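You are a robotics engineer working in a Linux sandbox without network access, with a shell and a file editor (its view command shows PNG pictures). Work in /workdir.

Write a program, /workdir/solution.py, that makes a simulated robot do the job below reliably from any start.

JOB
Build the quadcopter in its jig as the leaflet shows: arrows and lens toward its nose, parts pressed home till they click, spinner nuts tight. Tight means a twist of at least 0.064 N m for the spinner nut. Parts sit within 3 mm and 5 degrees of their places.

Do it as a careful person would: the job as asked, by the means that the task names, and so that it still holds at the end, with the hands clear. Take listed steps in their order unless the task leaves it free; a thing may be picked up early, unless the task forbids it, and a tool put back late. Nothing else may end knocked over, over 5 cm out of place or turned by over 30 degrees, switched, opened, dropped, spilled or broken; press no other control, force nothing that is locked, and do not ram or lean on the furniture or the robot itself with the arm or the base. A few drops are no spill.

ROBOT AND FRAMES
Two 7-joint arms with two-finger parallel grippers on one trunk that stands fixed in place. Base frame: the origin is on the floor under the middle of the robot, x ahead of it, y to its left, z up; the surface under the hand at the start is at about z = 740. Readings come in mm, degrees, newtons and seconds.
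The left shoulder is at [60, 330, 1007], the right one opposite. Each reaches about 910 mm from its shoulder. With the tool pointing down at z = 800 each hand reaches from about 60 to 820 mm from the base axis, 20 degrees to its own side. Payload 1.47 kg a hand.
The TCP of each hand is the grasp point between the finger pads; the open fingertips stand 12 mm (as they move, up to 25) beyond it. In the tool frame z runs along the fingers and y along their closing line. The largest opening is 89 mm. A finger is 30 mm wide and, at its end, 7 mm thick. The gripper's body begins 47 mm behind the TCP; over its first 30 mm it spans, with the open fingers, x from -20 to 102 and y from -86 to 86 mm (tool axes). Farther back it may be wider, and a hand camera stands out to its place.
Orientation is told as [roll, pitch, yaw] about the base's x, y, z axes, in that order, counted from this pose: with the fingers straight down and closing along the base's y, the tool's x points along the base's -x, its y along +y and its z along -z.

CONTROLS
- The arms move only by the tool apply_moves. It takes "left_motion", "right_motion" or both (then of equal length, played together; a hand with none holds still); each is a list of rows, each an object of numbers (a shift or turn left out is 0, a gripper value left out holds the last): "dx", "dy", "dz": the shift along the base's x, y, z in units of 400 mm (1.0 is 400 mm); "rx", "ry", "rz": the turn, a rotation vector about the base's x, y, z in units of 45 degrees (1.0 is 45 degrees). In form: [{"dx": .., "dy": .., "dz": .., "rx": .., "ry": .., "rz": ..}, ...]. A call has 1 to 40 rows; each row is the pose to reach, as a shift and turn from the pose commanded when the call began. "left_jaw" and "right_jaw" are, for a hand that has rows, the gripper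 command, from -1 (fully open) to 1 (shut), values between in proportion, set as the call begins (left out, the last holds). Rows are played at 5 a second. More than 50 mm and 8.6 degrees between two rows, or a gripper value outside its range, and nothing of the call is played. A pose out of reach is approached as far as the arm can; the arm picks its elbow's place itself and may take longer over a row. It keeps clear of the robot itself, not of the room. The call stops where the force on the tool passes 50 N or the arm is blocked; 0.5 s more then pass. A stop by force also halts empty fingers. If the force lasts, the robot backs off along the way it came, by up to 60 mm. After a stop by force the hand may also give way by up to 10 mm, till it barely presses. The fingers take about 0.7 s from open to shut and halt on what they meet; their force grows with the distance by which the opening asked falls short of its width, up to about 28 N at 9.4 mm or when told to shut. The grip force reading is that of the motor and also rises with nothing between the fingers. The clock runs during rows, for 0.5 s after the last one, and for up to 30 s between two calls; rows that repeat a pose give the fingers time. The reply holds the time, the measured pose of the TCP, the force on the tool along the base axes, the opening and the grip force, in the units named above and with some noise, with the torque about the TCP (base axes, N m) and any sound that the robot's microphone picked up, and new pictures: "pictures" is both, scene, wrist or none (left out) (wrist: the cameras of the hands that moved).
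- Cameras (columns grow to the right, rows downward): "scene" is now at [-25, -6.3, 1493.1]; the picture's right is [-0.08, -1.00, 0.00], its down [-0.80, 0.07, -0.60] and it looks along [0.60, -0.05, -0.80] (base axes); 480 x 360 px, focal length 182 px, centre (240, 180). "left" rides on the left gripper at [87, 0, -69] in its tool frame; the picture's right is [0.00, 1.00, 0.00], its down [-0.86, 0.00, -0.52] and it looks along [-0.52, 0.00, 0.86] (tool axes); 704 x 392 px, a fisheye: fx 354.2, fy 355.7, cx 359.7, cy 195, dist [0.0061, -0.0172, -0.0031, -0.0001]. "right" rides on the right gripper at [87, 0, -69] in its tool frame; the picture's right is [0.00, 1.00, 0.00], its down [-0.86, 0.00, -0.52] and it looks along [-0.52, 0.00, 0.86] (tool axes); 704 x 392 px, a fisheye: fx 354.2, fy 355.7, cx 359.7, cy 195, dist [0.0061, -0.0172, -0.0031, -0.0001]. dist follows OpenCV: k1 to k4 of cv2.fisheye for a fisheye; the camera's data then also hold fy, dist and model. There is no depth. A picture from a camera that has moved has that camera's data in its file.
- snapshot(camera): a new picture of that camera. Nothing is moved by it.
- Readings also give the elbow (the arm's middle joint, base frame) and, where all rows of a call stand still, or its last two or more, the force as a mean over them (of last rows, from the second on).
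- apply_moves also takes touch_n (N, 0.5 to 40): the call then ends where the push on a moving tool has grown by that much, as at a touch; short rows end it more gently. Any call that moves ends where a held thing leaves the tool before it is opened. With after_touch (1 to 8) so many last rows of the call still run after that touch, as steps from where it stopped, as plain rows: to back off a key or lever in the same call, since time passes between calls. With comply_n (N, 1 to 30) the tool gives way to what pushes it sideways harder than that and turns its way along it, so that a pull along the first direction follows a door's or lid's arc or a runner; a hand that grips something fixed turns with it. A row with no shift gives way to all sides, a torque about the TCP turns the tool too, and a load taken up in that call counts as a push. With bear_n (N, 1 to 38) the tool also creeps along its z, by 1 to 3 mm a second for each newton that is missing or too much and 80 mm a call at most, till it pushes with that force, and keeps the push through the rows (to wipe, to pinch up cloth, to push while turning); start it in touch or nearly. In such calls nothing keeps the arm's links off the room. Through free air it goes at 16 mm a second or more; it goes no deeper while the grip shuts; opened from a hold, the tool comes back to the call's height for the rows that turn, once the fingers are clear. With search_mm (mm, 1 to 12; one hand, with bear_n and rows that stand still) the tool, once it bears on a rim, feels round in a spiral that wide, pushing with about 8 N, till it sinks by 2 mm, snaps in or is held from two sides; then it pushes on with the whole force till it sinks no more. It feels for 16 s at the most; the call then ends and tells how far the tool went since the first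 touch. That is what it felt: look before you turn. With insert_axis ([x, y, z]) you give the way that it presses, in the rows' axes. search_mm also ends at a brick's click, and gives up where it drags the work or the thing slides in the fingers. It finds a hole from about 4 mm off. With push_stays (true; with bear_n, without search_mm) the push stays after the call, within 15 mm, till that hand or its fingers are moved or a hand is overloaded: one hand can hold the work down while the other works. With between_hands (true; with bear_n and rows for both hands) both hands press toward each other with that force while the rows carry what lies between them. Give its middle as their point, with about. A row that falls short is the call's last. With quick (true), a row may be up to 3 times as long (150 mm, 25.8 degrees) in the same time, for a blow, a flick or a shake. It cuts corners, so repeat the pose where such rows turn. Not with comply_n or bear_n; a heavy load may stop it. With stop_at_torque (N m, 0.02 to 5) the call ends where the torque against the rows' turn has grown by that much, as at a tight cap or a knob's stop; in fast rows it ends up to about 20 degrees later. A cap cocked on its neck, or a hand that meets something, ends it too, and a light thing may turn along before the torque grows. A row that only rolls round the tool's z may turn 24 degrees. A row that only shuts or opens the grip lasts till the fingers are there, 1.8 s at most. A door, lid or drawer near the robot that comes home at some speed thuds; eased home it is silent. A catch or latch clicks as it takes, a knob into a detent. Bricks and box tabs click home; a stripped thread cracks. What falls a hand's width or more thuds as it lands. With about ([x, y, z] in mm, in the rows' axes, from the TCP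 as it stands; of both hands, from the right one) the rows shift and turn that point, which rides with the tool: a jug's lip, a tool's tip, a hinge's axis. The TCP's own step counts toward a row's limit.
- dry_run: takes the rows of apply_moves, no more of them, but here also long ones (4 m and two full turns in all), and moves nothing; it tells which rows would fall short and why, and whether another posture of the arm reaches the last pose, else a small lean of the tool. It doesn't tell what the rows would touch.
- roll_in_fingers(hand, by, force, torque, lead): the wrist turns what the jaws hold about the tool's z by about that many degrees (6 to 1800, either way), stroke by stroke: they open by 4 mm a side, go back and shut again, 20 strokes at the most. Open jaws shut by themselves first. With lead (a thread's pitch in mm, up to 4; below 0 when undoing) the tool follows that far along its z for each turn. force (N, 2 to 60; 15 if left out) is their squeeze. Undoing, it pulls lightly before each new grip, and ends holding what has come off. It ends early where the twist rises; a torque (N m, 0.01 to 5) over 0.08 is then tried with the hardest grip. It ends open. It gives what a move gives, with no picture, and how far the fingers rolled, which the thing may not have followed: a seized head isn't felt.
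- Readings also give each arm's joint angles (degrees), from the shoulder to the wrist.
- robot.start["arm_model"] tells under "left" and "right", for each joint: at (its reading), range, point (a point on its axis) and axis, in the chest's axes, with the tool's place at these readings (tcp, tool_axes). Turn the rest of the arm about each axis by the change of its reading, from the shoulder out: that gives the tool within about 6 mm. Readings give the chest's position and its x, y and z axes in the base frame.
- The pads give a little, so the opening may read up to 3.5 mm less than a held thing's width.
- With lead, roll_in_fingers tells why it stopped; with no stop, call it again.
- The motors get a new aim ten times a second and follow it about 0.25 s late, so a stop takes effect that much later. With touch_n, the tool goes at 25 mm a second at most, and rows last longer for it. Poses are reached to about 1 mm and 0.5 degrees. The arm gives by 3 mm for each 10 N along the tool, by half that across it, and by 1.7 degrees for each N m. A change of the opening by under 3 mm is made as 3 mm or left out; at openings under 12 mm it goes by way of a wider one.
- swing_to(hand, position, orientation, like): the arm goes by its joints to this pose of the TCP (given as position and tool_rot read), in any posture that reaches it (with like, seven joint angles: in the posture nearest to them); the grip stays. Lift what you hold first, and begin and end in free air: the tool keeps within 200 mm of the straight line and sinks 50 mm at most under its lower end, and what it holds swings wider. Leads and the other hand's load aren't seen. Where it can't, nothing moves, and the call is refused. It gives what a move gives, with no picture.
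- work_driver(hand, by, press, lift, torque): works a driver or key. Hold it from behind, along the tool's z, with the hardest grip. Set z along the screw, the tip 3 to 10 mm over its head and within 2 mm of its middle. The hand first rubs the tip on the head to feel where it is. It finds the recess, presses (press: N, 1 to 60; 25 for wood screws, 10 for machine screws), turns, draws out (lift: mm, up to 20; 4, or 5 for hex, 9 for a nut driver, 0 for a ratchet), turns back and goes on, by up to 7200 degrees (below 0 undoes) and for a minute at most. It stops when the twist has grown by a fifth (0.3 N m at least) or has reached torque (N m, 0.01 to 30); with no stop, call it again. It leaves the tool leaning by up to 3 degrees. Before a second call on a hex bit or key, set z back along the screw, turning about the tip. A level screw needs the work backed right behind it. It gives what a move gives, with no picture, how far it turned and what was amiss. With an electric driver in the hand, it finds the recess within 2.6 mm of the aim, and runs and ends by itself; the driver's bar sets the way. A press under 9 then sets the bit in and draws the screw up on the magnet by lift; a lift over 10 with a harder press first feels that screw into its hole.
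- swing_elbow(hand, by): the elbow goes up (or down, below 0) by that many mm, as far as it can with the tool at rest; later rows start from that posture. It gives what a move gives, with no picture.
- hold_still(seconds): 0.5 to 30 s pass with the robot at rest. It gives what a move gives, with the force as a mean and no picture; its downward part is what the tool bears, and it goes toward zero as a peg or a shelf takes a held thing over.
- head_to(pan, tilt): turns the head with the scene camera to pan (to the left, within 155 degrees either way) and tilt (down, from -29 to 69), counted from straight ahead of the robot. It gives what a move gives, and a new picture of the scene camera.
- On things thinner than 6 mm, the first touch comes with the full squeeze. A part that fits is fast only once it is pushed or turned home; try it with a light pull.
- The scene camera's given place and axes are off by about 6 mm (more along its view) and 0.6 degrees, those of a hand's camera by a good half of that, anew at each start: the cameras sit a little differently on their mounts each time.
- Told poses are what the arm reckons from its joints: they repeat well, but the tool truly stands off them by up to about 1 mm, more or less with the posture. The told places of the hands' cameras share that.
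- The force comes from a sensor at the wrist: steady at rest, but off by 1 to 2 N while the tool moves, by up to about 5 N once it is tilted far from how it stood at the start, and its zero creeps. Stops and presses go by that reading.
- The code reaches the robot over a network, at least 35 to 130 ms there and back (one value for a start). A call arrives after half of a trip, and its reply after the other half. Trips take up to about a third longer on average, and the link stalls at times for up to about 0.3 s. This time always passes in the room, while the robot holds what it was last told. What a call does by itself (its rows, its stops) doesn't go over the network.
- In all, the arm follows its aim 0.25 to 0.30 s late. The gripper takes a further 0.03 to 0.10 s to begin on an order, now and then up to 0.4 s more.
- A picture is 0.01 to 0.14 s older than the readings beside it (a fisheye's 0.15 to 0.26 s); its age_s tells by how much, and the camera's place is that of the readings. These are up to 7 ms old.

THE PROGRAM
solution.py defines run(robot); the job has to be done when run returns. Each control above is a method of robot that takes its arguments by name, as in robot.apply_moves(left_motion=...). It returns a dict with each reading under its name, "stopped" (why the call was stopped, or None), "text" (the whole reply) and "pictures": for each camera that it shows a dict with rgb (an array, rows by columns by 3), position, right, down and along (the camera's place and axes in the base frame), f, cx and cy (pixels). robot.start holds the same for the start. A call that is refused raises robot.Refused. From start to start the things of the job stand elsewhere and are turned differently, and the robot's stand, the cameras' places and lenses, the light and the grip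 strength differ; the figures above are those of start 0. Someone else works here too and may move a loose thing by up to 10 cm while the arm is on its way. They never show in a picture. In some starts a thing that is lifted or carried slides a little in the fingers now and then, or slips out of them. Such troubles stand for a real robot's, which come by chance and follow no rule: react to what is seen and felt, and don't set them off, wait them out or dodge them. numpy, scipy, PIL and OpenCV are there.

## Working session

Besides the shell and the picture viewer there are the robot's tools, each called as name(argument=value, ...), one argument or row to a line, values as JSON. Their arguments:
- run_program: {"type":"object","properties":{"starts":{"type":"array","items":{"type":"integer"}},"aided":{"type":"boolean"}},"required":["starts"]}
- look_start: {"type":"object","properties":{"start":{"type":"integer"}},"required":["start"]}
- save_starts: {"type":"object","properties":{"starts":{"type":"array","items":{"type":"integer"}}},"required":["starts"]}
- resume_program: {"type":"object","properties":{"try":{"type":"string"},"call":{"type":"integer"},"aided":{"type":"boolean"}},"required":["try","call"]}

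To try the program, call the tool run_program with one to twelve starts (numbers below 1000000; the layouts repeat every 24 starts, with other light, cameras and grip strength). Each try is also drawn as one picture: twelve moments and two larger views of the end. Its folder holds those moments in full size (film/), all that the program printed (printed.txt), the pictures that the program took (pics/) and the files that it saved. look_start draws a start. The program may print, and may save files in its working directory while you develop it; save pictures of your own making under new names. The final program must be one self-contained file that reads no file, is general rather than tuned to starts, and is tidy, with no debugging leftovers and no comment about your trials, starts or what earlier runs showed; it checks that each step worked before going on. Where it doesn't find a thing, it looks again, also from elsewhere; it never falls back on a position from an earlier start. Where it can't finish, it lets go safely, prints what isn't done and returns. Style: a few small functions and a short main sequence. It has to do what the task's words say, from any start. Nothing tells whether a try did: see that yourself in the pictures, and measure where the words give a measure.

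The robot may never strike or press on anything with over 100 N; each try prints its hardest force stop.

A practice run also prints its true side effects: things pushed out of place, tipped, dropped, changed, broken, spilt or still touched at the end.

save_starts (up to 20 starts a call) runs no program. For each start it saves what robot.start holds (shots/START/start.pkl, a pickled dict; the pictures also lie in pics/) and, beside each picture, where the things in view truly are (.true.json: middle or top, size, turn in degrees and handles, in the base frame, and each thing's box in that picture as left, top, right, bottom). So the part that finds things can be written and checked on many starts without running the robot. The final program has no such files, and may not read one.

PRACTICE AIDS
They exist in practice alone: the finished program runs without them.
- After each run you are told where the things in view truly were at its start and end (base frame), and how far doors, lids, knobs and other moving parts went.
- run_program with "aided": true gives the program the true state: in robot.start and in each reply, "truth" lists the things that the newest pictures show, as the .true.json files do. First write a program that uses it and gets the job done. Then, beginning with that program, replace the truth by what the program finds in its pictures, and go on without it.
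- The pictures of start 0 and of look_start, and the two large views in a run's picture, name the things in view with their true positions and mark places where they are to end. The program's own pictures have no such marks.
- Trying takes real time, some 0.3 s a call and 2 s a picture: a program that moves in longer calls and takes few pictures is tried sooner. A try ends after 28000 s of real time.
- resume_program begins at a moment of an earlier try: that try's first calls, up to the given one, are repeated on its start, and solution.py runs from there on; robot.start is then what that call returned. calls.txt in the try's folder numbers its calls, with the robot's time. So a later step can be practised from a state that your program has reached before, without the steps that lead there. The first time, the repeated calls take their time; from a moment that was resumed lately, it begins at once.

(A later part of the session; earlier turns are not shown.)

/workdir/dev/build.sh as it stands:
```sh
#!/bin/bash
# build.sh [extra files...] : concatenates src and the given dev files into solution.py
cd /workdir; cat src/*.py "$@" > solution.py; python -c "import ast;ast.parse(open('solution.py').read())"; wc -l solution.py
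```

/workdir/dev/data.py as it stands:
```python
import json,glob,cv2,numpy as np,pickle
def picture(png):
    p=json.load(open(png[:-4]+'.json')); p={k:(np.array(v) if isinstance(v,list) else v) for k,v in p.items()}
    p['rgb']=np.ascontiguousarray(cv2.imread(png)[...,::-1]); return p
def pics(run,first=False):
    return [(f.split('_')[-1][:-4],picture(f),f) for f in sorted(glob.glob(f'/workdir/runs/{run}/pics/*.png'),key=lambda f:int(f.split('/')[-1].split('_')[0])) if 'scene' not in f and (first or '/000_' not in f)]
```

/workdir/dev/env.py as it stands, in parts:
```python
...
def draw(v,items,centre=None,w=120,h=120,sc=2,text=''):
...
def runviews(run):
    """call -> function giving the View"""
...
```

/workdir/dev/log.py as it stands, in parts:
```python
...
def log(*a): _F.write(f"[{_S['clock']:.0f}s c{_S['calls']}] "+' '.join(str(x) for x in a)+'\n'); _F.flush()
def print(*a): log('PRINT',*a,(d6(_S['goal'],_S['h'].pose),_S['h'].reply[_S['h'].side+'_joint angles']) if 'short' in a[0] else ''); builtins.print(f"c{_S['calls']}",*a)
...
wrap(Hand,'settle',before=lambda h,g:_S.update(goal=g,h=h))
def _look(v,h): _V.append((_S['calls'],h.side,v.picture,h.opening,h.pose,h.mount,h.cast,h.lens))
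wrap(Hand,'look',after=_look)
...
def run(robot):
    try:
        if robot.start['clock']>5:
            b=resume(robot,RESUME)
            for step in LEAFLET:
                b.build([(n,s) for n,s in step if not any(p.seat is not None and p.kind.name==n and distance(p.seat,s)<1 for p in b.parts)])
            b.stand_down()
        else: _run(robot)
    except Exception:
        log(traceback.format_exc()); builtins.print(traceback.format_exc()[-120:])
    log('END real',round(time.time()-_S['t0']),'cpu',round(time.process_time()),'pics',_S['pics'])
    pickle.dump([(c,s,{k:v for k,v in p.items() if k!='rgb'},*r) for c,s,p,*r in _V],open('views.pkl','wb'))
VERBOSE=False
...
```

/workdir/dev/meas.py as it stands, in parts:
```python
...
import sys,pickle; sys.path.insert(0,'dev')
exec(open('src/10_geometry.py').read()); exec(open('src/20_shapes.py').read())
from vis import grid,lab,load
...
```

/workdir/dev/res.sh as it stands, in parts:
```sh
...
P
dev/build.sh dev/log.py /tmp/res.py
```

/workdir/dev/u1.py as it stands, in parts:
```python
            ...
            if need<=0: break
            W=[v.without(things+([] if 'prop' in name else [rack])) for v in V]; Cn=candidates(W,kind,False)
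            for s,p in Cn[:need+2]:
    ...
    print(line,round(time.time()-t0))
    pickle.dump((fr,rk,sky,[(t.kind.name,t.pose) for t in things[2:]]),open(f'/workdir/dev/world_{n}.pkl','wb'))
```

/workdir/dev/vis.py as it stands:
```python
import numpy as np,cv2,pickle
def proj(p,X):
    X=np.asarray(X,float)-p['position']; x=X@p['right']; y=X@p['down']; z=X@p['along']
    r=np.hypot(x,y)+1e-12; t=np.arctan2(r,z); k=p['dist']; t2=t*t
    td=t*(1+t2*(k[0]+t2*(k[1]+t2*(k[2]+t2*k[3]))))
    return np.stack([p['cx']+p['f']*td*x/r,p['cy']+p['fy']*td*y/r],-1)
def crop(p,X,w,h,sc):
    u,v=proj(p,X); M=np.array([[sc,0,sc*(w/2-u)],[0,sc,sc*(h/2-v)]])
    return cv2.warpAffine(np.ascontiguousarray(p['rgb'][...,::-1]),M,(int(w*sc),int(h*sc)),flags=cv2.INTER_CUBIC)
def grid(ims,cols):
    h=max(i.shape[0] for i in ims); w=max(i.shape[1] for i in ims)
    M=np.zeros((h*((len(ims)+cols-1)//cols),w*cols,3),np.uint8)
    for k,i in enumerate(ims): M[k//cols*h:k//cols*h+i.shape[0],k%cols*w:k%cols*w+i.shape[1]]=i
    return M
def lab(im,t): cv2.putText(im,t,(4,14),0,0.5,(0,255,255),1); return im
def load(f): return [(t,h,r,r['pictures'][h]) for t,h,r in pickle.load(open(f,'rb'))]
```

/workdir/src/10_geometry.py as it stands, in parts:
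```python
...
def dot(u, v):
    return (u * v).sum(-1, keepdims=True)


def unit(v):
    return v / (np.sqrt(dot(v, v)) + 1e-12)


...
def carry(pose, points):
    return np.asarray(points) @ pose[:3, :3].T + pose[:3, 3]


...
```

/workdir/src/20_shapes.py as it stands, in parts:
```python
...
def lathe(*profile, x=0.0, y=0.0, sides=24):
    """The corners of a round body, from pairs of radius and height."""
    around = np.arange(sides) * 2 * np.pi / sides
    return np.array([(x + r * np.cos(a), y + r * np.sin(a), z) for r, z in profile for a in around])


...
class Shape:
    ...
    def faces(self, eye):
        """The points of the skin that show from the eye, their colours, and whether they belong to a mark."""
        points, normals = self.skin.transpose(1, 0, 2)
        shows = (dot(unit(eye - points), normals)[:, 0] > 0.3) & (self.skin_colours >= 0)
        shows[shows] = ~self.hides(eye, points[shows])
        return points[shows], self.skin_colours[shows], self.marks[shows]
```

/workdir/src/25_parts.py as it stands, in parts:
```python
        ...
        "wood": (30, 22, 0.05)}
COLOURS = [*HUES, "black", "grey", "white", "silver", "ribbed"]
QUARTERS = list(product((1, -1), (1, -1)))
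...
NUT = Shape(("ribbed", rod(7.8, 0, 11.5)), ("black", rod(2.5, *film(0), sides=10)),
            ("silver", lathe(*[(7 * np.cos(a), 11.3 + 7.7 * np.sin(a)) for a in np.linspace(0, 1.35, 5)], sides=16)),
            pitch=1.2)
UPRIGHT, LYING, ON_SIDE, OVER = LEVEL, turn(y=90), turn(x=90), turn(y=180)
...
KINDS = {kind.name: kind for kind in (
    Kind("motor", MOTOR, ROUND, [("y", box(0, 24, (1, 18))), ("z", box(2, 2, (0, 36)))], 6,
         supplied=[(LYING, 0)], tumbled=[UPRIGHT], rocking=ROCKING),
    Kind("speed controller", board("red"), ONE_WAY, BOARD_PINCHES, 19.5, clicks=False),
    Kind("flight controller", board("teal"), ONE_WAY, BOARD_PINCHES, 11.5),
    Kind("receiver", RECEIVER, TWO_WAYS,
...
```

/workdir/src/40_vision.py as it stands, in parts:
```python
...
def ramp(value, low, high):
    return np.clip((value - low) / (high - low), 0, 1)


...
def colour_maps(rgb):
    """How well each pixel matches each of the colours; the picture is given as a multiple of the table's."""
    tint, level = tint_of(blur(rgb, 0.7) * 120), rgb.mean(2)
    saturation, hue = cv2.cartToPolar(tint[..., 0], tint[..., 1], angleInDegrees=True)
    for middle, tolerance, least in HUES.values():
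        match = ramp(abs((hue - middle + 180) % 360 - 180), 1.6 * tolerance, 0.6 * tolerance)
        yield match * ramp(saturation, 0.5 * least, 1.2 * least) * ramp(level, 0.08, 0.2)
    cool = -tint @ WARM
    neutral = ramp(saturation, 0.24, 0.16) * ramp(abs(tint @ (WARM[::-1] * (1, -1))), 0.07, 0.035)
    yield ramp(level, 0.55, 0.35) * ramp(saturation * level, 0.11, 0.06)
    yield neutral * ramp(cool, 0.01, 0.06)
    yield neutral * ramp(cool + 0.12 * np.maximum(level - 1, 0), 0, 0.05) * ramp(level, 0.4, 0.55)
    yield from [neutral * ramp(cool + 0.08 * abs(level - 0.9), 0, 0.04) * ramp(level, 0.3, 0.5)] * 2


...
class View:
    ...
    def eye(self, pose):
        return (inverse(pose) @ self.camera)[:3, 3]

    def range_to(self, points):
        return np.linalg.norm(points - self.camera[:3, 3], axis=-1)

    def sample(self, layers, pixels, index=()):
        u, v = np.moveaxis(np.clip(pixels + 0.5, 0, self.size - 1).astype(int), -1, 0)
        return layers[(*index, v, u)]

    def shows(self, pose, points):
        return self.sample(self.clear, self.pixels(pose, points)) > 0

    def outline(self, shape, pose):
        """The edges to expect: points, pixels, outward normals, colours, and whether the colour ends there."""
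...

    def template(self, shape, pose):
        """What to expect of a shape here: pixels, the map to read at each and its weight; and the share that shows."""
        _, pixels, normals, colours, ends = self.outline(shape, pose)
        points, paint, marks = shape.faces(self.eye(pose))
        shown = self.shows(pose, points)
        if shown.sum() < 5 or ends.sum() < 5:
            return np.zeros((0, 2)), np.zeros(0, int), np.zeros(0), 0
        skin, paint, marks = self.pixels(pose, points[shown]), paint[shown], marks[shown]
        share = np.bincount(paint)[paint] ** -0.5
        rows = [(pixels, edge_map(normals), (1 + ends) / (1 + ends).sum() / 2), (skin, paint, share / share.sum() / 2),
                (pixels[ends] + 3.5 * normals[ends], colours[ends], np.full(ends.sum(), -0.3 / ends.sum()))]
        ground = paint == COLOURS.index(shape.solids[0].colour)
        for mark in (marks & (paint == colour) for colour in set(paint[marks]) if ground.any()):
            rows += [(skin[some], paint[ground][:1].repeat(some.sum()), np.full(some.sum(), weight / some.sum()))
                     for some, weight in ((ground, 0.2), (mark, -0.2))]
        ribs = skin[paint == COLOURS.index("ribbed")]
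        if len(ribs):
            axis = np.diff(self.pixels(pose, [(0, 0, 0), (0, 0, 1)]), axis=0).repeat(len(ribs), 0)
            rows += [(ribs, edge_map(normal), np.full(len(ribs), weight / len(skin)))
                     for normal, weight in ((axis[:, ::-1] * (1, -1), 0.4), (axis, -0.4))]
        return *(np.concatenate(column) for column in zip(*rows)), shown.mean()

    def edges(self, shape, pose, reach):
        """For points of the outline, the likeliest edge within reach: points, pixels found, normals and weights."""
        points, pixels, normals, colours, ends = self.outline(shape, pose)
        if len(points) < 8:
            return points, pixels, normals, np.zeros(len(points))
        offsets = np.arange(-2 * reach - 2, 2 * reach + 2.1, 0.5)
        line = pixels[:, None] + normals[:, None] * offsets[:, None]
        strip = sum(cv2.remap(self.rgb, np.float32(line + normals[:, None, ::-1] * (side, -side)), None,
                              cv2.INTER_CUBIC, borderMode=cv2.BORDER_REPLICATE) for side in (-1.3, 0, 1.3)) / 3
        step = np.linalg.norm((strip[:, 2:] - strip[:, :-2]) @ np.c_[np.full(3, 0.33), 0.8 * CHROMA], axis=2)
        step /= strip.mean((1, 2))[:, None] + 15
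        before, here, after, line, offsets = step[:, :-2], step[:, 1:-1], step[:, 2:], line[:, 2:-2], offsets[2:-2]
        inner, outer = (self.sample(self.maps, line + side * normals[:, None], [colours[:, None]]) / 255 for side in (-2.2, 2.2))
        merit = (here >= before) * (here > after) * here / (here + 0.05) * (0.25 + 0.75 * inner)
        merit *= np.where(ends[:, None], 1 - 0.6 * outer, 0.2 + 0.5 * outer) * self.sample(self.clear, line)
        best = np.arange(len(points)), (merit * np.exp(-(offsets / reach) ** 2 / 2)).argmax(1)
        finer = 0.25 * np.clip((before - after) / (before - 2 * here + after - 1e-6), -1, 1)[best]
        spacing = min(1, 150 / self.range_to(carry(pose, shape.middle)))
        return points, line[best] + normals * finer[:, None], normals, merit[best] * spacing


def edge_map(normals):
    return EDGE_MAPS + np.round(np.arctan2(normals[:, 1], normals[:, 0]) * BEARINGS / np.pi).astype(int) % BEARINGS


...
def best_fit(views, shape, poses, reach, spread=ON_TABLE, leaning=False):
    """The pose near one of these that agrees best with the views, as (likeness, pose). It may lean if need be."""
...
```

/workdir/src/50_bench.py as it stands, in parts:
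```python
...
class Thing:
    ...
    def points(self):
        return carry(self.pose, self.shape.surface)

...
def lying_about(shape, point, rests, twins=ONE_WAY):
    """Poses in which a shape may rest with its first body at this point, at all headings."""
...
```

View /workdir/v/a.png

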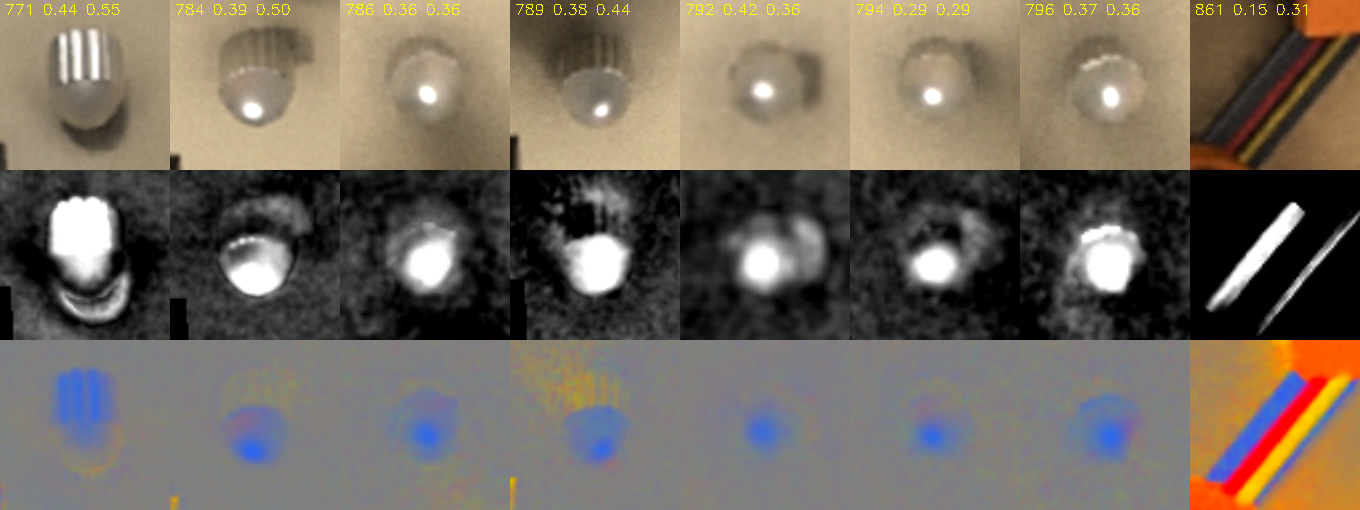

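```bash
cd /workdir; python - <<'P'
def sub(f,a,b,n=1):
    s=open(f).read(); assert s.count(a)>=1,(f,a); open(f,'w').write(s.replace(a,b) if n==0 else s.replace(a,b,n))
def cut(f,a,b,new):
    s=open(f).read(); i=s.index(a); j=s.index(b,i) if b else len(s); open(f,'w').write(s[:i]+new+s[j:])
f='src/20_shapes.py'
sub(f,'''show from the eye, their colours, and whether they belong to a mark."""''','''show from the eye, their normals, colours, and whether they belong to a mark."""''')
sub(f,'return points[shows], self.skin_colours[shows], self.marks[shows]','return [rows[shows] for rows in (points, normals, self.skin_colours, self.marks)]')
f='src/25_parts.py'
sub(f,'"silver", "ribbed"]','"silver", "chrome", "ribbed", "bold"]')
sub(f,'("silver", lathe(*[(7 * np.cos(a)','("chrome", lathe(*[(7 * np.cos(a)')
f='src/40_vision.py'
sub(f,'''    yield from [neutral * ramp(cool + 0.08 * abs(level - 0.9), 0, 0.04) * ramp(level, 0.3, 0.5)] * 2
''','''    yield neutral * ramp(cool + 0.08 * abs(level - 0.9), 0, 0.04) * ramp(level, 0.3, 0.5)
    yield from [neutral * ramp(cool + 0.1 * np.maximum(level - 1, 0), 0.003, 0.035) * ramp(level, 0.3, 0.5)] * 2
    yield np.maximum(ramp(saturation, 0.14, 0.24), ramp(level, 0.35, 0.2))
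''')
cut(f,'    def template(','    def edges(','''    def template(self, shape, pose):
        """What to expect of a shape here: pixels, the map to read at each and its weight; and the share that shows."""
        _, pixels, normals, colours, ends = self.outline(shape, pose)
        faces = shape.faces(self.eye(pose))
        shown = self.shows(pose, faces[0])
        if shown.sum() < 5 or ends.sum() < 5:
            return np.zeros((0, 2)), np.zeros(0, int), np.zeros(0), 0
        skin = self.mirror_terms if shape is NUT else self.paint_terms
        terms = [(pixels, edge_map(normals), 1 + ends, 0.5), (pixels + 3.5 * normals, colours, ends, -0.3),
                 *skin(shape, pose, *(column[shown] for column in faces))]
        rows = [(at[share > 0], np.broadcast_to(maps, len(at))[share > 0], weight * share[share > 0] / max(share.sum(), 2))
                for at, maps, share, weight in terms]
        return *(np.concatenate(column) for column in zip(*rows)), shown.mean()

    def paint_terms(self, shape, pose, points, _, paint, marks):
        """What speaks for a painted skin: each of its colours, and marks that stand out from the ground colour."""
        pixels, ground = self.pixels(pose, points), COLOURS.index(shape.solids[0].colour)
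        yield pixels, paint, np.bincount(paint)[paint] ** -0.5, 0.5
        for colour in set(paint[marks]) if ground in paint else []:
            yield pixels, ground, paint == ground, 0.2
            yield pixels, ground, marks & (paint == colour), -0.2

    def mirror_terms(self, _, pose, points, normals, paint, marks):
        """What speaks for a ribbed, polished skin: it is cool where it mirrors the ceiling, and nowhere bold."""
        pixels, sight = self.pixels(pose, points), unit(self.eye(pose) - points)
        rise, ribbed = (2 * dot(sight, normals) * normals - sight) @ pose[2, :3], paint == COLOURS.index("ribbed")
        axis = np.diff(self.pixels(pose, [(0, 0, 0), (0, 0, 1)]), axis=0)
        yield pixels, COLOURS.index("chrome"), ramp(rise, 0.1, 0.8) * ~marks, 0.5
        yield pixels, COLOURS.index("chrome"), ramp(rise, 0, -0.4), -0.3 * ramp(rise, 0, -0.4).mean() ** 0.5
        yield pixels, COLOURS.index("bold"), ~marks, -0.6
        for across, weight in ((axis[:, ::-1] * (1, -1), 0.4), (axis, -0.4)):
            yield pixels, edge_map(across), ribbed, weight * ribbed.mean()

''')
P
cat > /tmp/b.py <<'P'
exec(open('/workdir/dev/env.py').read())
V=runviews('032_start1'); k=KINDS['nut']
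def test(cs,at):
    vs=[V[c]() for c in cs]; at=np.array(at,float); R=[best_fit(vs,k.shape,lying_about(k.shape,at,[(t,0)],k.twins),6) for t in (UPRIGHT,LYING)]
    print(cs,[(round(s,2),(carry(p,k.shape.middle)-at).round(1)[:2].tolist()) for s,p in R])
test([768],(491,-186.5,748)); test([771],(491,-186.5,748))
for cs in ([784],[786],[789],[792],[794],[796],[784,786],[794,796]): test(cs,(452,-179.5,749.5))
test([c for c in V if 850<c<862][-2:],(619,-79,764)); test([c for c in V if 862<c<871][-2:],(626,9.5,768)); test([c for c in V if 815<c<824][-2:],(854,347,748))
P
python /tmp/b.py; sed -i 's/candidates(W,kind,False)/candidates(W,kind,kind.supplied)/; s/^    pickle.dump/    0 and pickle.dump/' dev/u1.py; (python dev/u1.py 0 2 4 6 8 10 > /tmp/o1 & python dev/u1.py 1 3 5 7 9 11 >/tmp/o2; wait; cat /tmp/o1 /tmp/o2 | sed 's/rack.*\]//')
```

```text
[768] [(0.36, [-0.0, 3.3]), (0.71, [0.1, -0.8])]
[771] [(0.36, [0.1, 3.1]), (0.71, [0.0, -0.7])]
[784] [(0.58, [0.3, -0.2]), (0.62, [-2.6, -0.4])]
[786] [(0.39, [0.0, 0.4]), (0.47, [1.3, -1.1])]
[789] [(0.52, [0.5, 0.3]), (0.54, [2.7, 0.5])]
[792] [(0.4, [-0.1, -0.1]), (0.37, [0.8, -0.7])]
[794] [(0.37, [0.0, 0.1]), (0.36, [-0.4, -0.2])]
[796] [(0.43, [-0.2, 0.4]), (0.47, [-0.5, 0.1])]
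[784, 786] [(0.51, [0.2, -0.1]), (0.53, [-2.6, -0.4])]
[794, 796] [(0.4, [-0.0, 0.2]), (0.42, [-1.3, -1.1])]
[859, 861] [(0.16, [1.2, 4.4]), (0.37, [5.4, -1.5])]
[868, 870] [(0, [0.0, 0.0]), (0.18, [-2.2, 9.6])]
[821, 823] [(0.14, [-5.3, -1.1]), (0.23, [-9.6, 1.7])]
0:   deck 74?, batt 67?,/20?, spee 66,/27x, flig 65,/39x, rece 66,/45x, ante 63?,/28?, moto 62,61,58,50,/33x, pink 70,59,/27x, gree 73,69, came 50,/40x, puck 59?,/18?, nut 63,61,61,51~,/31x, 65
2:   deck 65?, batt 81?,/19?, spee 69,/18x, flig 66,/28x, rece 74,/38x, ante 65?,/29?, moto 66,59,56,55,/32x, pink 74,71, gree 70,71, came 63,/40x, puck 61?,/19?, nut 61,59,58,51,/32x, 66
4:   deck 68?, batt 80?,/16?, spee 65,/18x, flig 67,/37x, rece 70,/42x, ante 64?,/23?, moto 66,60,63,58,/29x, pink 75,74, gree 77,75, came 50,/39x, puck 62?,/24?, nut 66,61,56,52,/36x, 67
6:   deck 75, batt 58?,/21?, spee 67,/21x, flig 71,/35x, rece 73,/50x, ante 65?,/28?, moto 66,62x,61,57,/36x, pink 76,75, gree 77,71, came 55,/36x, puck 58?,/19?, nut 60,58,58,55,/43x, 62
8:   deck 65?, batt 49?,/18?, spee 68,/19x, flig 67,/30x, rece 74,/33x, ante 61?,/27?, moto 59,58,57,55,/36x, pink 76,74, gree 61,55x,/16x, came 55,/38x, puck 61?,/21?, nut 65,61,55,52~,/35x, 56
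10:   deck 80?, batt 60?,/20?, spee 69,/19x, flig 69,/43x, rece 72,/47x, ante 64?,/25?, moto 56,58,55,55,/33x, pink 70,74, gree 74,73, came 52,/35x, puck 59?,/21?, nut 60,59,57,50,/31x, 51
1:   deck 67?, batt 41?,/20?, spee 66,/19x, flig 61,/32x, rece 73,/43x, ante 65?,/29?, moto 60,60,59,52,/36x, pink 70,70, gree 65,59, came 52,/37x, puck 59?,/19?, nut 62,57,56,52,/30x, 66
3:   deck 76?, batt 75?,/19?, spee 66,/18x, flig 71,/37x, rece 75,/51x, ante 62?,/28?, moto 60,59,58,57,/32x, pink 75,65, gree 72,19x,61,/19x, came 60,/40x, puck 59?,/12?, nut 60,57,55,51,/35x, 61
5:   deck 69?, batt 82?,/18?, spee 67,/19x, flig 63,/39x, rece 74,/44x, ante 56?,/23?, moto 60,55,53,42,/20x, pink 74,74, gree 76,71, came 51,/37x, puck 61?,/30?, nut 61,50,54,46,/32x, 66
7:   deck 69?,/13?, batt 78?,/18?, spee 67,/21x, flig 66, rece 73,/47x, ante 63?,/10?, moto 63,60,54,52,/33x, pink 76,75, gree 70,72, came 54,/38x, puck 59?,/17?, nut 59,56,55,45,/33x, 59
9:   deck 77?, batt 39?,/23?, spee 69,/19x, flig 67,/44x, rece 70,/50x, ante 61?,/17?, moto 54,53,53,53,/33x, pink 75,74, gree 74,74, came 50,/39x, puck 55?,/17?, nut 55,54,54,35x,/33x, 60
11:   deck 79?, batt 52?,/18?, spee 69,/17x, flig 67,/41x, rece 72,/50x, ante 64?,/35?, moto 55,54,54,52,/34x, pink 70,62, gree 75,73, came 58,/41x, puck 55?,/24?, nut 61,61,58,57,/32x, 52
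```

```bash
cd /workdir; rm -f v/a.png; cat >> dev/env.py <<'P'
def terms(v,shape,pose):
    _,pixels,normals,colours,ends=v.outline(shape,pose); F=shape.faces(v.eye(pose)); sh=v.shows(pose,F[0])
    T=[(pixels,edge_map(normals),1+ends,0.5),(pixels+3.5*normals,colours,ends,-0.3),*(v.mirror_terms if shape is NUT else v.paint_terms)(shape,pose,*(c[sh] for c in F))]
    return np.array([w*(v.sample(v.maps,at,[np.broadcast_to(m,len(at))])*s).sum()/255/max(s.sum(),2) for at,m,s,w in T])
P
cat > /tmp/b.py <<'P'
exec(open('/workdir/dev/env.py').read())
V=runviews('032_start1'); k=KINDS['nut']; rows=[[],[]]
for c,at in [(771,(491,-186.5,748))]+[(c,(452,-179.5,749.5)) for c in (784,786,789,796)]:
    v=V[c](); at=np.array(at,float)
    for r,t in zip(rows,(UPRIGHT,LYING)):
        s,p=best_fit([v],k.shape,lying_about(k.shape,at,[(t,0)],k.twins),6); print(c,round(s,2),terms(v,NUT,p))
        w=int(36*354/v.range_to(at)); r.append(cv2.resize(draw(v,[(NUT,p)],at,w=w,h=w,sc=200/w,text=f'{c}'),(200,200)))
cv2.imwrite('v/a.png',np.vstack([np.hstack(r) for r in rows]))
P
python /tmp/b.py
```

```text
771 0.36 [ 0.11 -0.    0.35 -0.11 -0.    0.02 -0.01]
771 0.71 [ 0.17 -0.    0.46 -0.05 -0.    0.13 -0.01]
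784 0.58 [ 0.22 -0.    0.41 -0.03 -0.    0.   -0.03]
784 0.62 [ 0.2  -0.    0.45 -0.03 -0.    0.03 -0.02]
786 0.39 [ 0.16 -0.    0.32 -0.06 -0.    0.   -0.03]
786 0.47 [ 0.13 -0.    0.35 -0.02 -0.    0.04 -0.02]
789 0.52 [ 0.14 -0.    0.39 -0.03 -0.    0.04 -0.01]
789 0.54 [ 0.12 -0.01  0.44 -0.03 -0.    0.05 -0.02]
796 0.43 [ 0.15 -0.01  0.37 -0.06 -0.    0.01 -0.04]
796 0.47 [ 0.08 -0.02  0.46 -0.03 -0.    0.03 -0.05]
```

View /workdir/v/a.png

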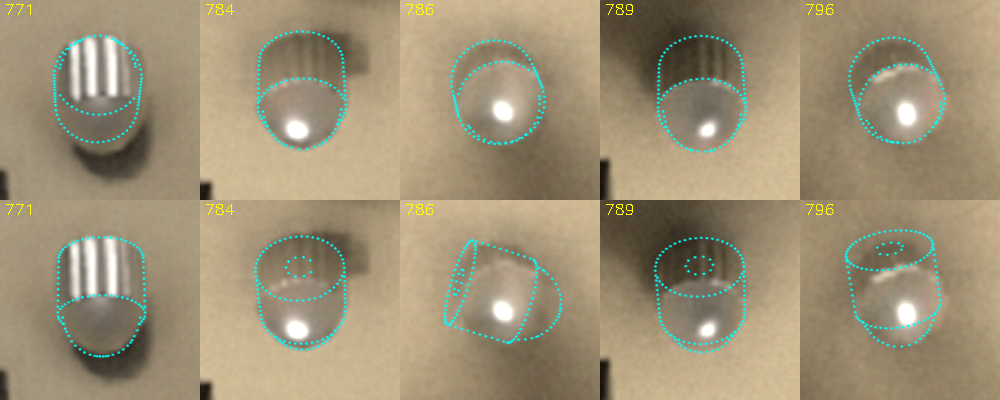

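```bash
cd /workdir; python - <<'P'
def sub(f,a,b,n=1):
    s=open(f).read(); assert s.count(a)>=1,(f,a); open(f,'w').write(s.replace(a,b) if n==0 else s.replace(a,b,n))
f='src/40_vision.py'
sub(f,'''        yield pixels, COLOURS.index("chrome"), ramp(rise, 0.1, 0.8) * ~marks, 0.5
        yield pixels, COLOURS.index("chrome"), ramp(rise, 0, -0.4), -0.3 * ramp(rise, 0, -0.4).mean() ** 0.5
''','''        ceiling, table = ramp(rise, 0.1, 0.8) * ~marks, ramp(rise, 0, -0.4)
        yield pixels, COLOURS.index("chrome"), ceiling, 0.68 - 0.26 * np.average(ribbed, weights=ceiling + 1e-6)
        yield pixels, COLOURS.index("chrome"), table, -0.3 * table.mean() ** 0.5
''')
sub(f,'((axis[:, ::-1] * (1, -1), 0.4), (axis, -0.4))','((axis[:, ::-1] * (1, -1), 0.6), (axis, -0.6))')
f='dev/log.py'
sub(f,"h.pose,h.mount,h.cast,h.lens))","h.pose,h.mount,h.cast,h.lens)); _T[_S['calls']]=h.reply.get('truth')")
sub(f,"; _V=[]","; _V=[]; _T={}")
sub(f,"open('views.pkl','wb'))","open('views.pkl','wb')); pickle.dump(_T,open('truth.pkl','wb'))")
P
cat > /tmp/b.py <<'P'
exec(open('/workdir/dev/env.py').read())
V=runviews('032_start1'); k=KINDS['nut']
def test(cs,at):
    vs=[V[c]() for c in cs]; at=np.array(at,float); R=[best_fit(vs,k.shape,lying_about(k.shape,at,[(t,0)],k.twins),6) for t in (UPRIGHT,LYING)]
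    print(cs,[(round(s,2),(carry(p,k.shape.middle)-at).round(1)[:2].tolist()) for s,p in R])
test([768],(491,-186.5,748)); test([771],(491,-186.5,748))
for cs in ([784],[786],[789],[792],[794],[796],[784,786],[794,796]): test(cs,(452,-179.5,749.5))
test([c for c in V if 850<c<862][-2:],(619,-79,764)); test([c for c in V if 862<c<871][-2:],(626,9.5,768)); test([c for c in V if 815<c<824][-2:],(854,347,748))
P
python /tmp/b.py; dev/build.sh dev/log.py
```

```text
[768] [(0.39, [-0.0, 3.3]), (0.77, [0.1, -0.8])]
[771] [(0.39, [0.1, 3.1]), (0.77, [0.0, -0.7])]
[784] [(0.65, [0.3, -0.2]), (0.56, [-2.6, -0.4])]
[786] [(0.41, [0.0, 0.4]), (0.36, [2.2, 3.7])]
[789] [(0.6, [0.5, 0.3]), (0.49, [2.5, 1.1])]
[792] [(0.41, [-0.1, -0.1]), (0.35, [0.8, -0.7])]
[794] [(0.38, [0.0, 0.1]), (0.37, [-0.8, -0.6])]
[796] [(0.47, [-0.2, 0.4]), (0.44, [-2.4, 4.1])]
[784, 786] [(0.57, [0.2, -0.1]), (0.49, [-3.1, -0.4])]
[794, 796] [(0.42, [-0.0, 0.2]), (0.4, [-1.3, -1.1])]
[859, 861] [(0.18, [1.2, 4.4]), (0.42, [5.4, -1.5])]
[868, 870] [(0, [0.0, 0.0]), (0.23, [-2.2, 9.6])]
[821, 823] [(0.17, [-5.3, -1.1]), (0.21, [-5.6, -0.6])]
1676 solution.py
```

run_program(
  starts=[0,2,3,4],
  aided=true,
)

```text
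start 0: the program ran to its end; ended at 1612 s after 926 calls; force stops 0; side effects: none; picture: runs/033_start0/film.png
truly, at the start (base frame, mm): green propeller middle [517.0, -252.0, 750.0], turned -115.0 degrees; pink propeller middle [714.0, -222.0, 753.0], turned -64.0 degrees; green propeller middle [579.0, -229.0, 750.0], turned -105.0 degrees; pink propeller middle [644.0, -223.0, 750.0], turned -101.0 degrees; speed controller middle [437.0, -31.0, 744.0], turned -105.0 degrees; brushless motor middle [891.0, -339.0, 752.0], turned 12.0 degrees; spinner nut middle [523.0, -365.0, 748.0], turned -16.0 degrees; brushless motor middle [463.0, -156.0, 752.0], turned 15.0 degrees; spinner nut middle [368.0, -271.0, 748.0], turned 131.0 degrees; brushless motor middle [693.0, -411.0, 752.0], turned 0.0 degrees; spinner nut middle [716.0, -329.0, 748.0], turned -146.0 degrees; brushless motor middle [833.0, -324.0, 752.0], turned 7.0 degrees; spinner nut middle [472.0, -100.0, 748.0], turned 7.0 degrees; flight controller middle [743.0, 12.0, 744.0], turned -14.0 degrees; nose camera middle [380.0, 184.0, 750.0], turned 96.0 degrees; radio receiver middle [544.0, 201.0, 749.0], turned -25.0 degrees
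truly, at the end (base frame, mm): green propeller middle [517.0, -252.0, 750.0], turned -115.0 degrees; pink propeller middle [383.0, -9.0, 747.0], turned -41.0 degrees; green propeller middle [579.0, -229.0, 750.0], turned -105.0 degrees; pink propeller middle [644.0, -223.0, 750.0], turned -101.0 degrees; speed controller middle [614.0, -30.0, 775.0], turned -90.0 degrees; spinner nut middle [523.0, -365.0, 748.0], turned -16.0 degrees; brushless motor middle [549.0, -104.0, 786.0], turned 87.0 degrees; spinner nut middle [368.0, -271.0, 748.0], turned 131.0 degrees; brushless motor middle [549.0, 44.0, 786.0], turned 59.0 degrees; spinner nut middle [472.0, -100.0, 748.0], turned 7.0 degrees; flight controller middle [615.0, -30.0, 783.0], turned -90.0 degrees; nose camera middle [561.0, -30.0, 779.0], turned -90.0 degrees; top deck middle [626.0, -30.0, 799.0], turned -90.0 degrees; drone battery middle [609.0, -30.0, 809.0], turned -90.0 degrees; round cell middle [510.0, 375.0, 754.0], turned -90.0 degrees; button module middle [530.0, 302.0, 753.0], turned -90.0 degrees
c236 Trying the motor again: the left arm falls short of its aim.
c924 Stopped: the pink propeller could not be fitted.
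c928 Not fitted: 2 x pink propeller, 2 x green propeller, 4 x nut.

start 2: the program ran to its end; ended at 329 s after 141 calls; force stops 0; side effects: none; picture: runs/033_start2/film.png
truly, at the start (base frame, mm): green propeller middle [579.0, -292.0, 750.0], turned -120.0 degrees; pink propeller middle [647.0, -291.0, 750.0], turned -93.0 degrees; green propeller middle [610.0, -285.0, 760.0], turned -88.0 degrees; pink propeller middle [729.0, -297.0, 750.0], turned -96.0 degrees; speed controller middle [508.0, -59.0, 744.0], turned 128.0 degrees; brushless motor middle [403.0, -262.0, 752.0], turned 92.0 degrees; spinner nut middle [540.0, -372.0, 748.0], turned 32.0 degrees; brushless motor middle [536.0, -139.0, 752.0], turned -83.0 degrees; spinner nut middle [718.0, -450.0, 748.0], turned 125.0 degrees; brushless motor middle [751.0, -390.0, 752.0], turned -68.0 degrees; spinner nut middle [883.0, -413.0, 748.0], turned 178.0 degrees; brushless motor middle [803.0, -516.0, 752.0], turned -144.0 degrees; spinner nut middle [812.0, -365.0, 748.0], turned -20.0 degrees; flight controller middle [650.0, 179.0, 744.0], turned 118.0 degrees; nose camera middle [749.0, 55.0, 750.0], turned 148.0 degrees; radio receiver middle [544.0, 211.0, 749.0], turned 28.0 degrees
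truly, at the end (base frame, mm): green propeller middle [579.0, -292.0, 750.0], turned -120.0 degrees; pink propeller middle [647.0, -291.0, 750.0], turned -93.0 degrees; green propeller middle [610.0, -285.0, 760.0], turned -88.0 degrees; pink propeller middle [729.0, -297.0, 750.0], turned -96.0 degrees; speed controller middle [508.0, -59.0, 744.0], turned 128.0 degrees; brushless motor middle [403.0, -262.0, 752.0], turned 92.0 degrees; spinner nut middle [540.0, -372.0, 748.0], turned 32.0 degrees; brushless motor middle [599.0, -154.0, 786.0], turned 34.0 degrees; brushless motor middle [751.0, -390.0, 752.0], turned -68.0 degrees; spinner nut middle [812.0, -365.0, 748.0], turned -20.0 degrees; flight controller middle [650.0, 179.0, 744.0], turned 118.0 degrees; nose camera middle [749.0, 55.0, 750.0], turned 148.0 degrees; radio receiver middle [544.0, 211.0, 749.0], turned 28.0 degrees; top deck middle [616.0, 90.0, 755.0], turned -90.0 degrees; drone battery middle [528.0, 15.0, 751.0], turned 155.0 degrees; navigation puck middle [648.0, -419.0, 748.0], turned -167.0 degrees
c78 Trying the motor again: it does not lie where it was expected.
c127 Trying the motor again: no clear way was found for the right hand.
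c128 Trying the motor again: no clear way was found for the right hand.
c129 Trying the motor again: no clear way was found for the right hand.
c130 Trying the motor again: no clear way was found for the right hand.
c131 Trying the motor again: no clear way was found for the right hand.
c132 Trying the motor again: no clear way was found for the right hand.
c133 Trying the motor again: no clear way was found for the right hand.
c134 Trying the motor again: no clear way was found for the right hand.
c135 Trying the motor again: no clear way was found for the right hand.
c136 Trying the motor again: no clear way was found for the right hand.
c137 Trying the motor again: no clear way was found for the right hand.
c138 Trying the motor again: no clear way was found for the right hand.
c138 Stopped: the motor could not be fitted.
c143 Not fitted: 3 x motor, 1 x speed controller, 1 x flight controller, 1 x receiver, 1 x camera, 1 x deck, 1 x puck, 1 x antenna, 1 x battery, 2 x pink propeller, 2 x green propeller, 4 x nut.

start 3: the program ran to its end; ended at 1505 s after 801 calls; force stops 0; side effects: none; picture: runs/033_start3/film.png
truly, at the start (base frame, mm): green propeller middle [527.0, -84.0, 753.0], turned -98.0 degrees; pink propeller middle [623.0, -85.0, 750.0], turned -94.0 degrees; green propeller middle [557.0, -64.0, 750.0], turned -122.0 degrees; pink propeller middle [678.0, -82.0, 753.0], turned -70.0 degrees; speed controller middle [443.0, 207.0, 744.0], turned 8.0 degrees; brushless motor middle [403.0, 118.0, 752.0], turned 103.0 degrees; spinner nut middle [720.0, -303.0, 748.0], turned 75.0 degrees; brushless motor middle [602.0, -364.0, 752.0], turned 145.0 degrees; spinner nut middle [704.0, -185.0, 748.0], turned -12.0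 degrees; brushless motor middle [421.0, -148.0, 752.0], turned 39.0 degrees; spinner nut middle [464.0, -318.0, 748.0], turned -50.0 degrees; brushless motor middle [565.0, -253.0, 752.0], turned 150.0 degrees; spinner nut middle [727.0, 134.0, 748.0], turned 107.0 degrees; flight controller middle [809.0, 381.0, 744.0], turned -157.0 degrees; nose camera middle [682.0, 317.0, 750.0], turned -112.0 degrees; radio receiver middle [634.0, 409.0, 749.0], turned -75.0 degrees
truly, at the end (base frame, mm): green propeller middle [527.0, -84.0, 753.0], turned -98.0 degrees; pink propeller middle [623.0, -85.0, 750.0], turned -94.0 degrees; green propeller middle [557.0, -64.0, 750.0], turned -122.0 degrees; pink propeller middle [401.0, 50.0, 747.0], turned 139.0 degrees; brushless motor middle [549.0, 194.0, 786.0], turned -136.0 degrees; spinner nut middle [720.0, -303.0, 748.0], turned 75.0 degrees; spinner nut middle [704.0, -185.0, 748.0], turned -12.0 degrees; brushless motor middle [549.0, 46.0, 786.0], turned 136.0 degrees; spinner nut middle [464.0, -318.0, 748.0], turned -50.0 degrees; brushless motor middle [681.0, 46.0, 786.0], turned -171.0 degrees; spinner nut middle [428.0, 336.0, 748.0], turned -178.0 degrees; nose camera middle [561.0, 120.0, 779.0], turned -90.0 degrees; top deck middle [626.0, 120.0, 799.0], turned -90.0 degrees; drone battery middle [609.0, 120.0, 809.0], turned -90.0 degrees; round cell middle [510.0, 525.0, 754.0], turned -90.0 degrees; quadcopter frame middle [615.0, 120.0, 775.0], turned -90.0 degrees
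c799 Stopped: the pink propeller could not be fitted.
c803 Not fitted: 2 x pink propeller, 2 x green propeller, 4 x nut.

start 4: the program ran to its end; ended at 2070 s after 1200 calls; force stops 0; side effects: none; picture: runs/033_start4/film.png
truly, at the start (base frame, mm): green propeller middle [534.0, -288.0, 750.0], turned -82.0 degrees; pink propeller middle [601.0, -301.0, 750.0], turned -37.0 degrees; green propeller middle [559.0, -284.0, 760.0], turned -85.0 degrees; pink propeller middle [704.0, -281.0, 750.0], turned -82.0 degrees; speed controller middle [698.0, 118.0, 744.0], turned -65.0 degrees; brushless motor middle [533.0, -377.0, 752.0], turned 58.0 degrees; spinner nut middle [686.0, -539.0, 748.0], turned 100.0 degrees; brushless motor middle [319.0, -287.0, 752.0], turned -39.0 degrees; spinner nut middle [657.0, -476.0, 748.0], turned 174.0 degrees; brushless motor middle [712.0, -379.0, 752.0], turned -118.0 degrees; spinner nut middle [492.0, -39.0, 748.0], turned -171.0 degrees; brushless motor middle [868.0, -390.0, 752.0], turned 15.0 degrees; spinner nut middle [773.0, -388.0, 748.0], turned -152.0 degrees; flight controller middle [623.0, 199.0, 744.0], turned 29.0 degrees; nose camera middle [486.0, 148.0, 750.0], turned -68.0 degrees; radio receiver middle [725.0, 201.0, 749.0], turned 161.0 degrees
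truly, at the end (base frame, mm): green propeller middle [534.0, -288.0, 750.0], turned -82.0 degrees; pink propeller middle [601.0, -301.0, 750.0], turned -37.0 degrees; green propeller middle [559.0, -284.0, 760.0], turned -85.0 degrees; pink propeller middle [704.0, -281.0, 750.0], turned -82.0 degrees; speed controller middle [614.0, -79.0, 775.0], turned -90.0 degrees; brushless motor middle [549.0, -154.0, 786.0], turned 95.0 degrees; spinner nut middle [686.0, -539.0, 748.0], turned 100.0 degrees; brushless motor middle [549.0, -6.0, 786.0], turned -78.0 degrees; spinner nut middle [657.0, -476.0, 748.0], turned 174.0 degrees; brushless motor middle [681.0, -154.0, 786.0], turned -10.0 degrees; spinner nut middle [492.0, -39.0, 748.0], turned -171.0 degrees; brushless motor middle [681.0, -6.0, 786.0], turned 64.0 degrees; spinner nut middle [773.0, -388.0, 748.0], turned -152.0 degrees; flight controller middle [615.0, -80.0, 783.0], turned -90.0 degrees; nose camera middle [561.0, -80.0, 779.0], turned -90.0 degrees; top deck middle [626.0, -80.0, 799.0], turned -90.0 degrees
c449 Trying the antenna again: it is not to be seen in its seat.
c519 Trying the antenna again: the antenna was not found.
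c589 Trying the antenna again: the antenna was not found.
c672 Trying the antenna again: the antenna was not found.
c738 Trying the antenna again: the antenna was not found.
c803 Trying the antenna again: the antenna was not found.
c869 Trying the antenna again: the antenna was not found.
c935 Trying the antenna again: the antenna was not found.
c1000 Trying the antenna again: the antenna was not found.
c1066 Trying the antenna again: the antenna was not found.
c1132 Trying the antenna again: the antenna was not found.
c1198 Trying the antenna again: the antenna was not found.
c1198 Stopped: the antenna could not be fitted.
c1202 Not fitted: 1 x antenna, 1 x battery, 2 x pink propeller, 2 x green propeller, 4 x nut.
```

```bash
cd /workdir; ls; wc -l src/*; ls runs | tail -12
```

```text
dev
pics
runs
shots
solution.py
src
start0
v
   95 src/10_geometry.py
  114 src/20_shapes.py
  120 src/25_parts.py
  207 src/30_arm.py
  295 src/40_vision.py
  127 src/50_bench.py
  172 src/60_plan.py
  203 src/70_work.py
  246 src/80_build.py
 1579 total
025_start1
026_start1
027_start1
028_start1
029_start1
030_start1
031_start1
032_start1
033_start0
033_start2
033_start3
033_start4
```

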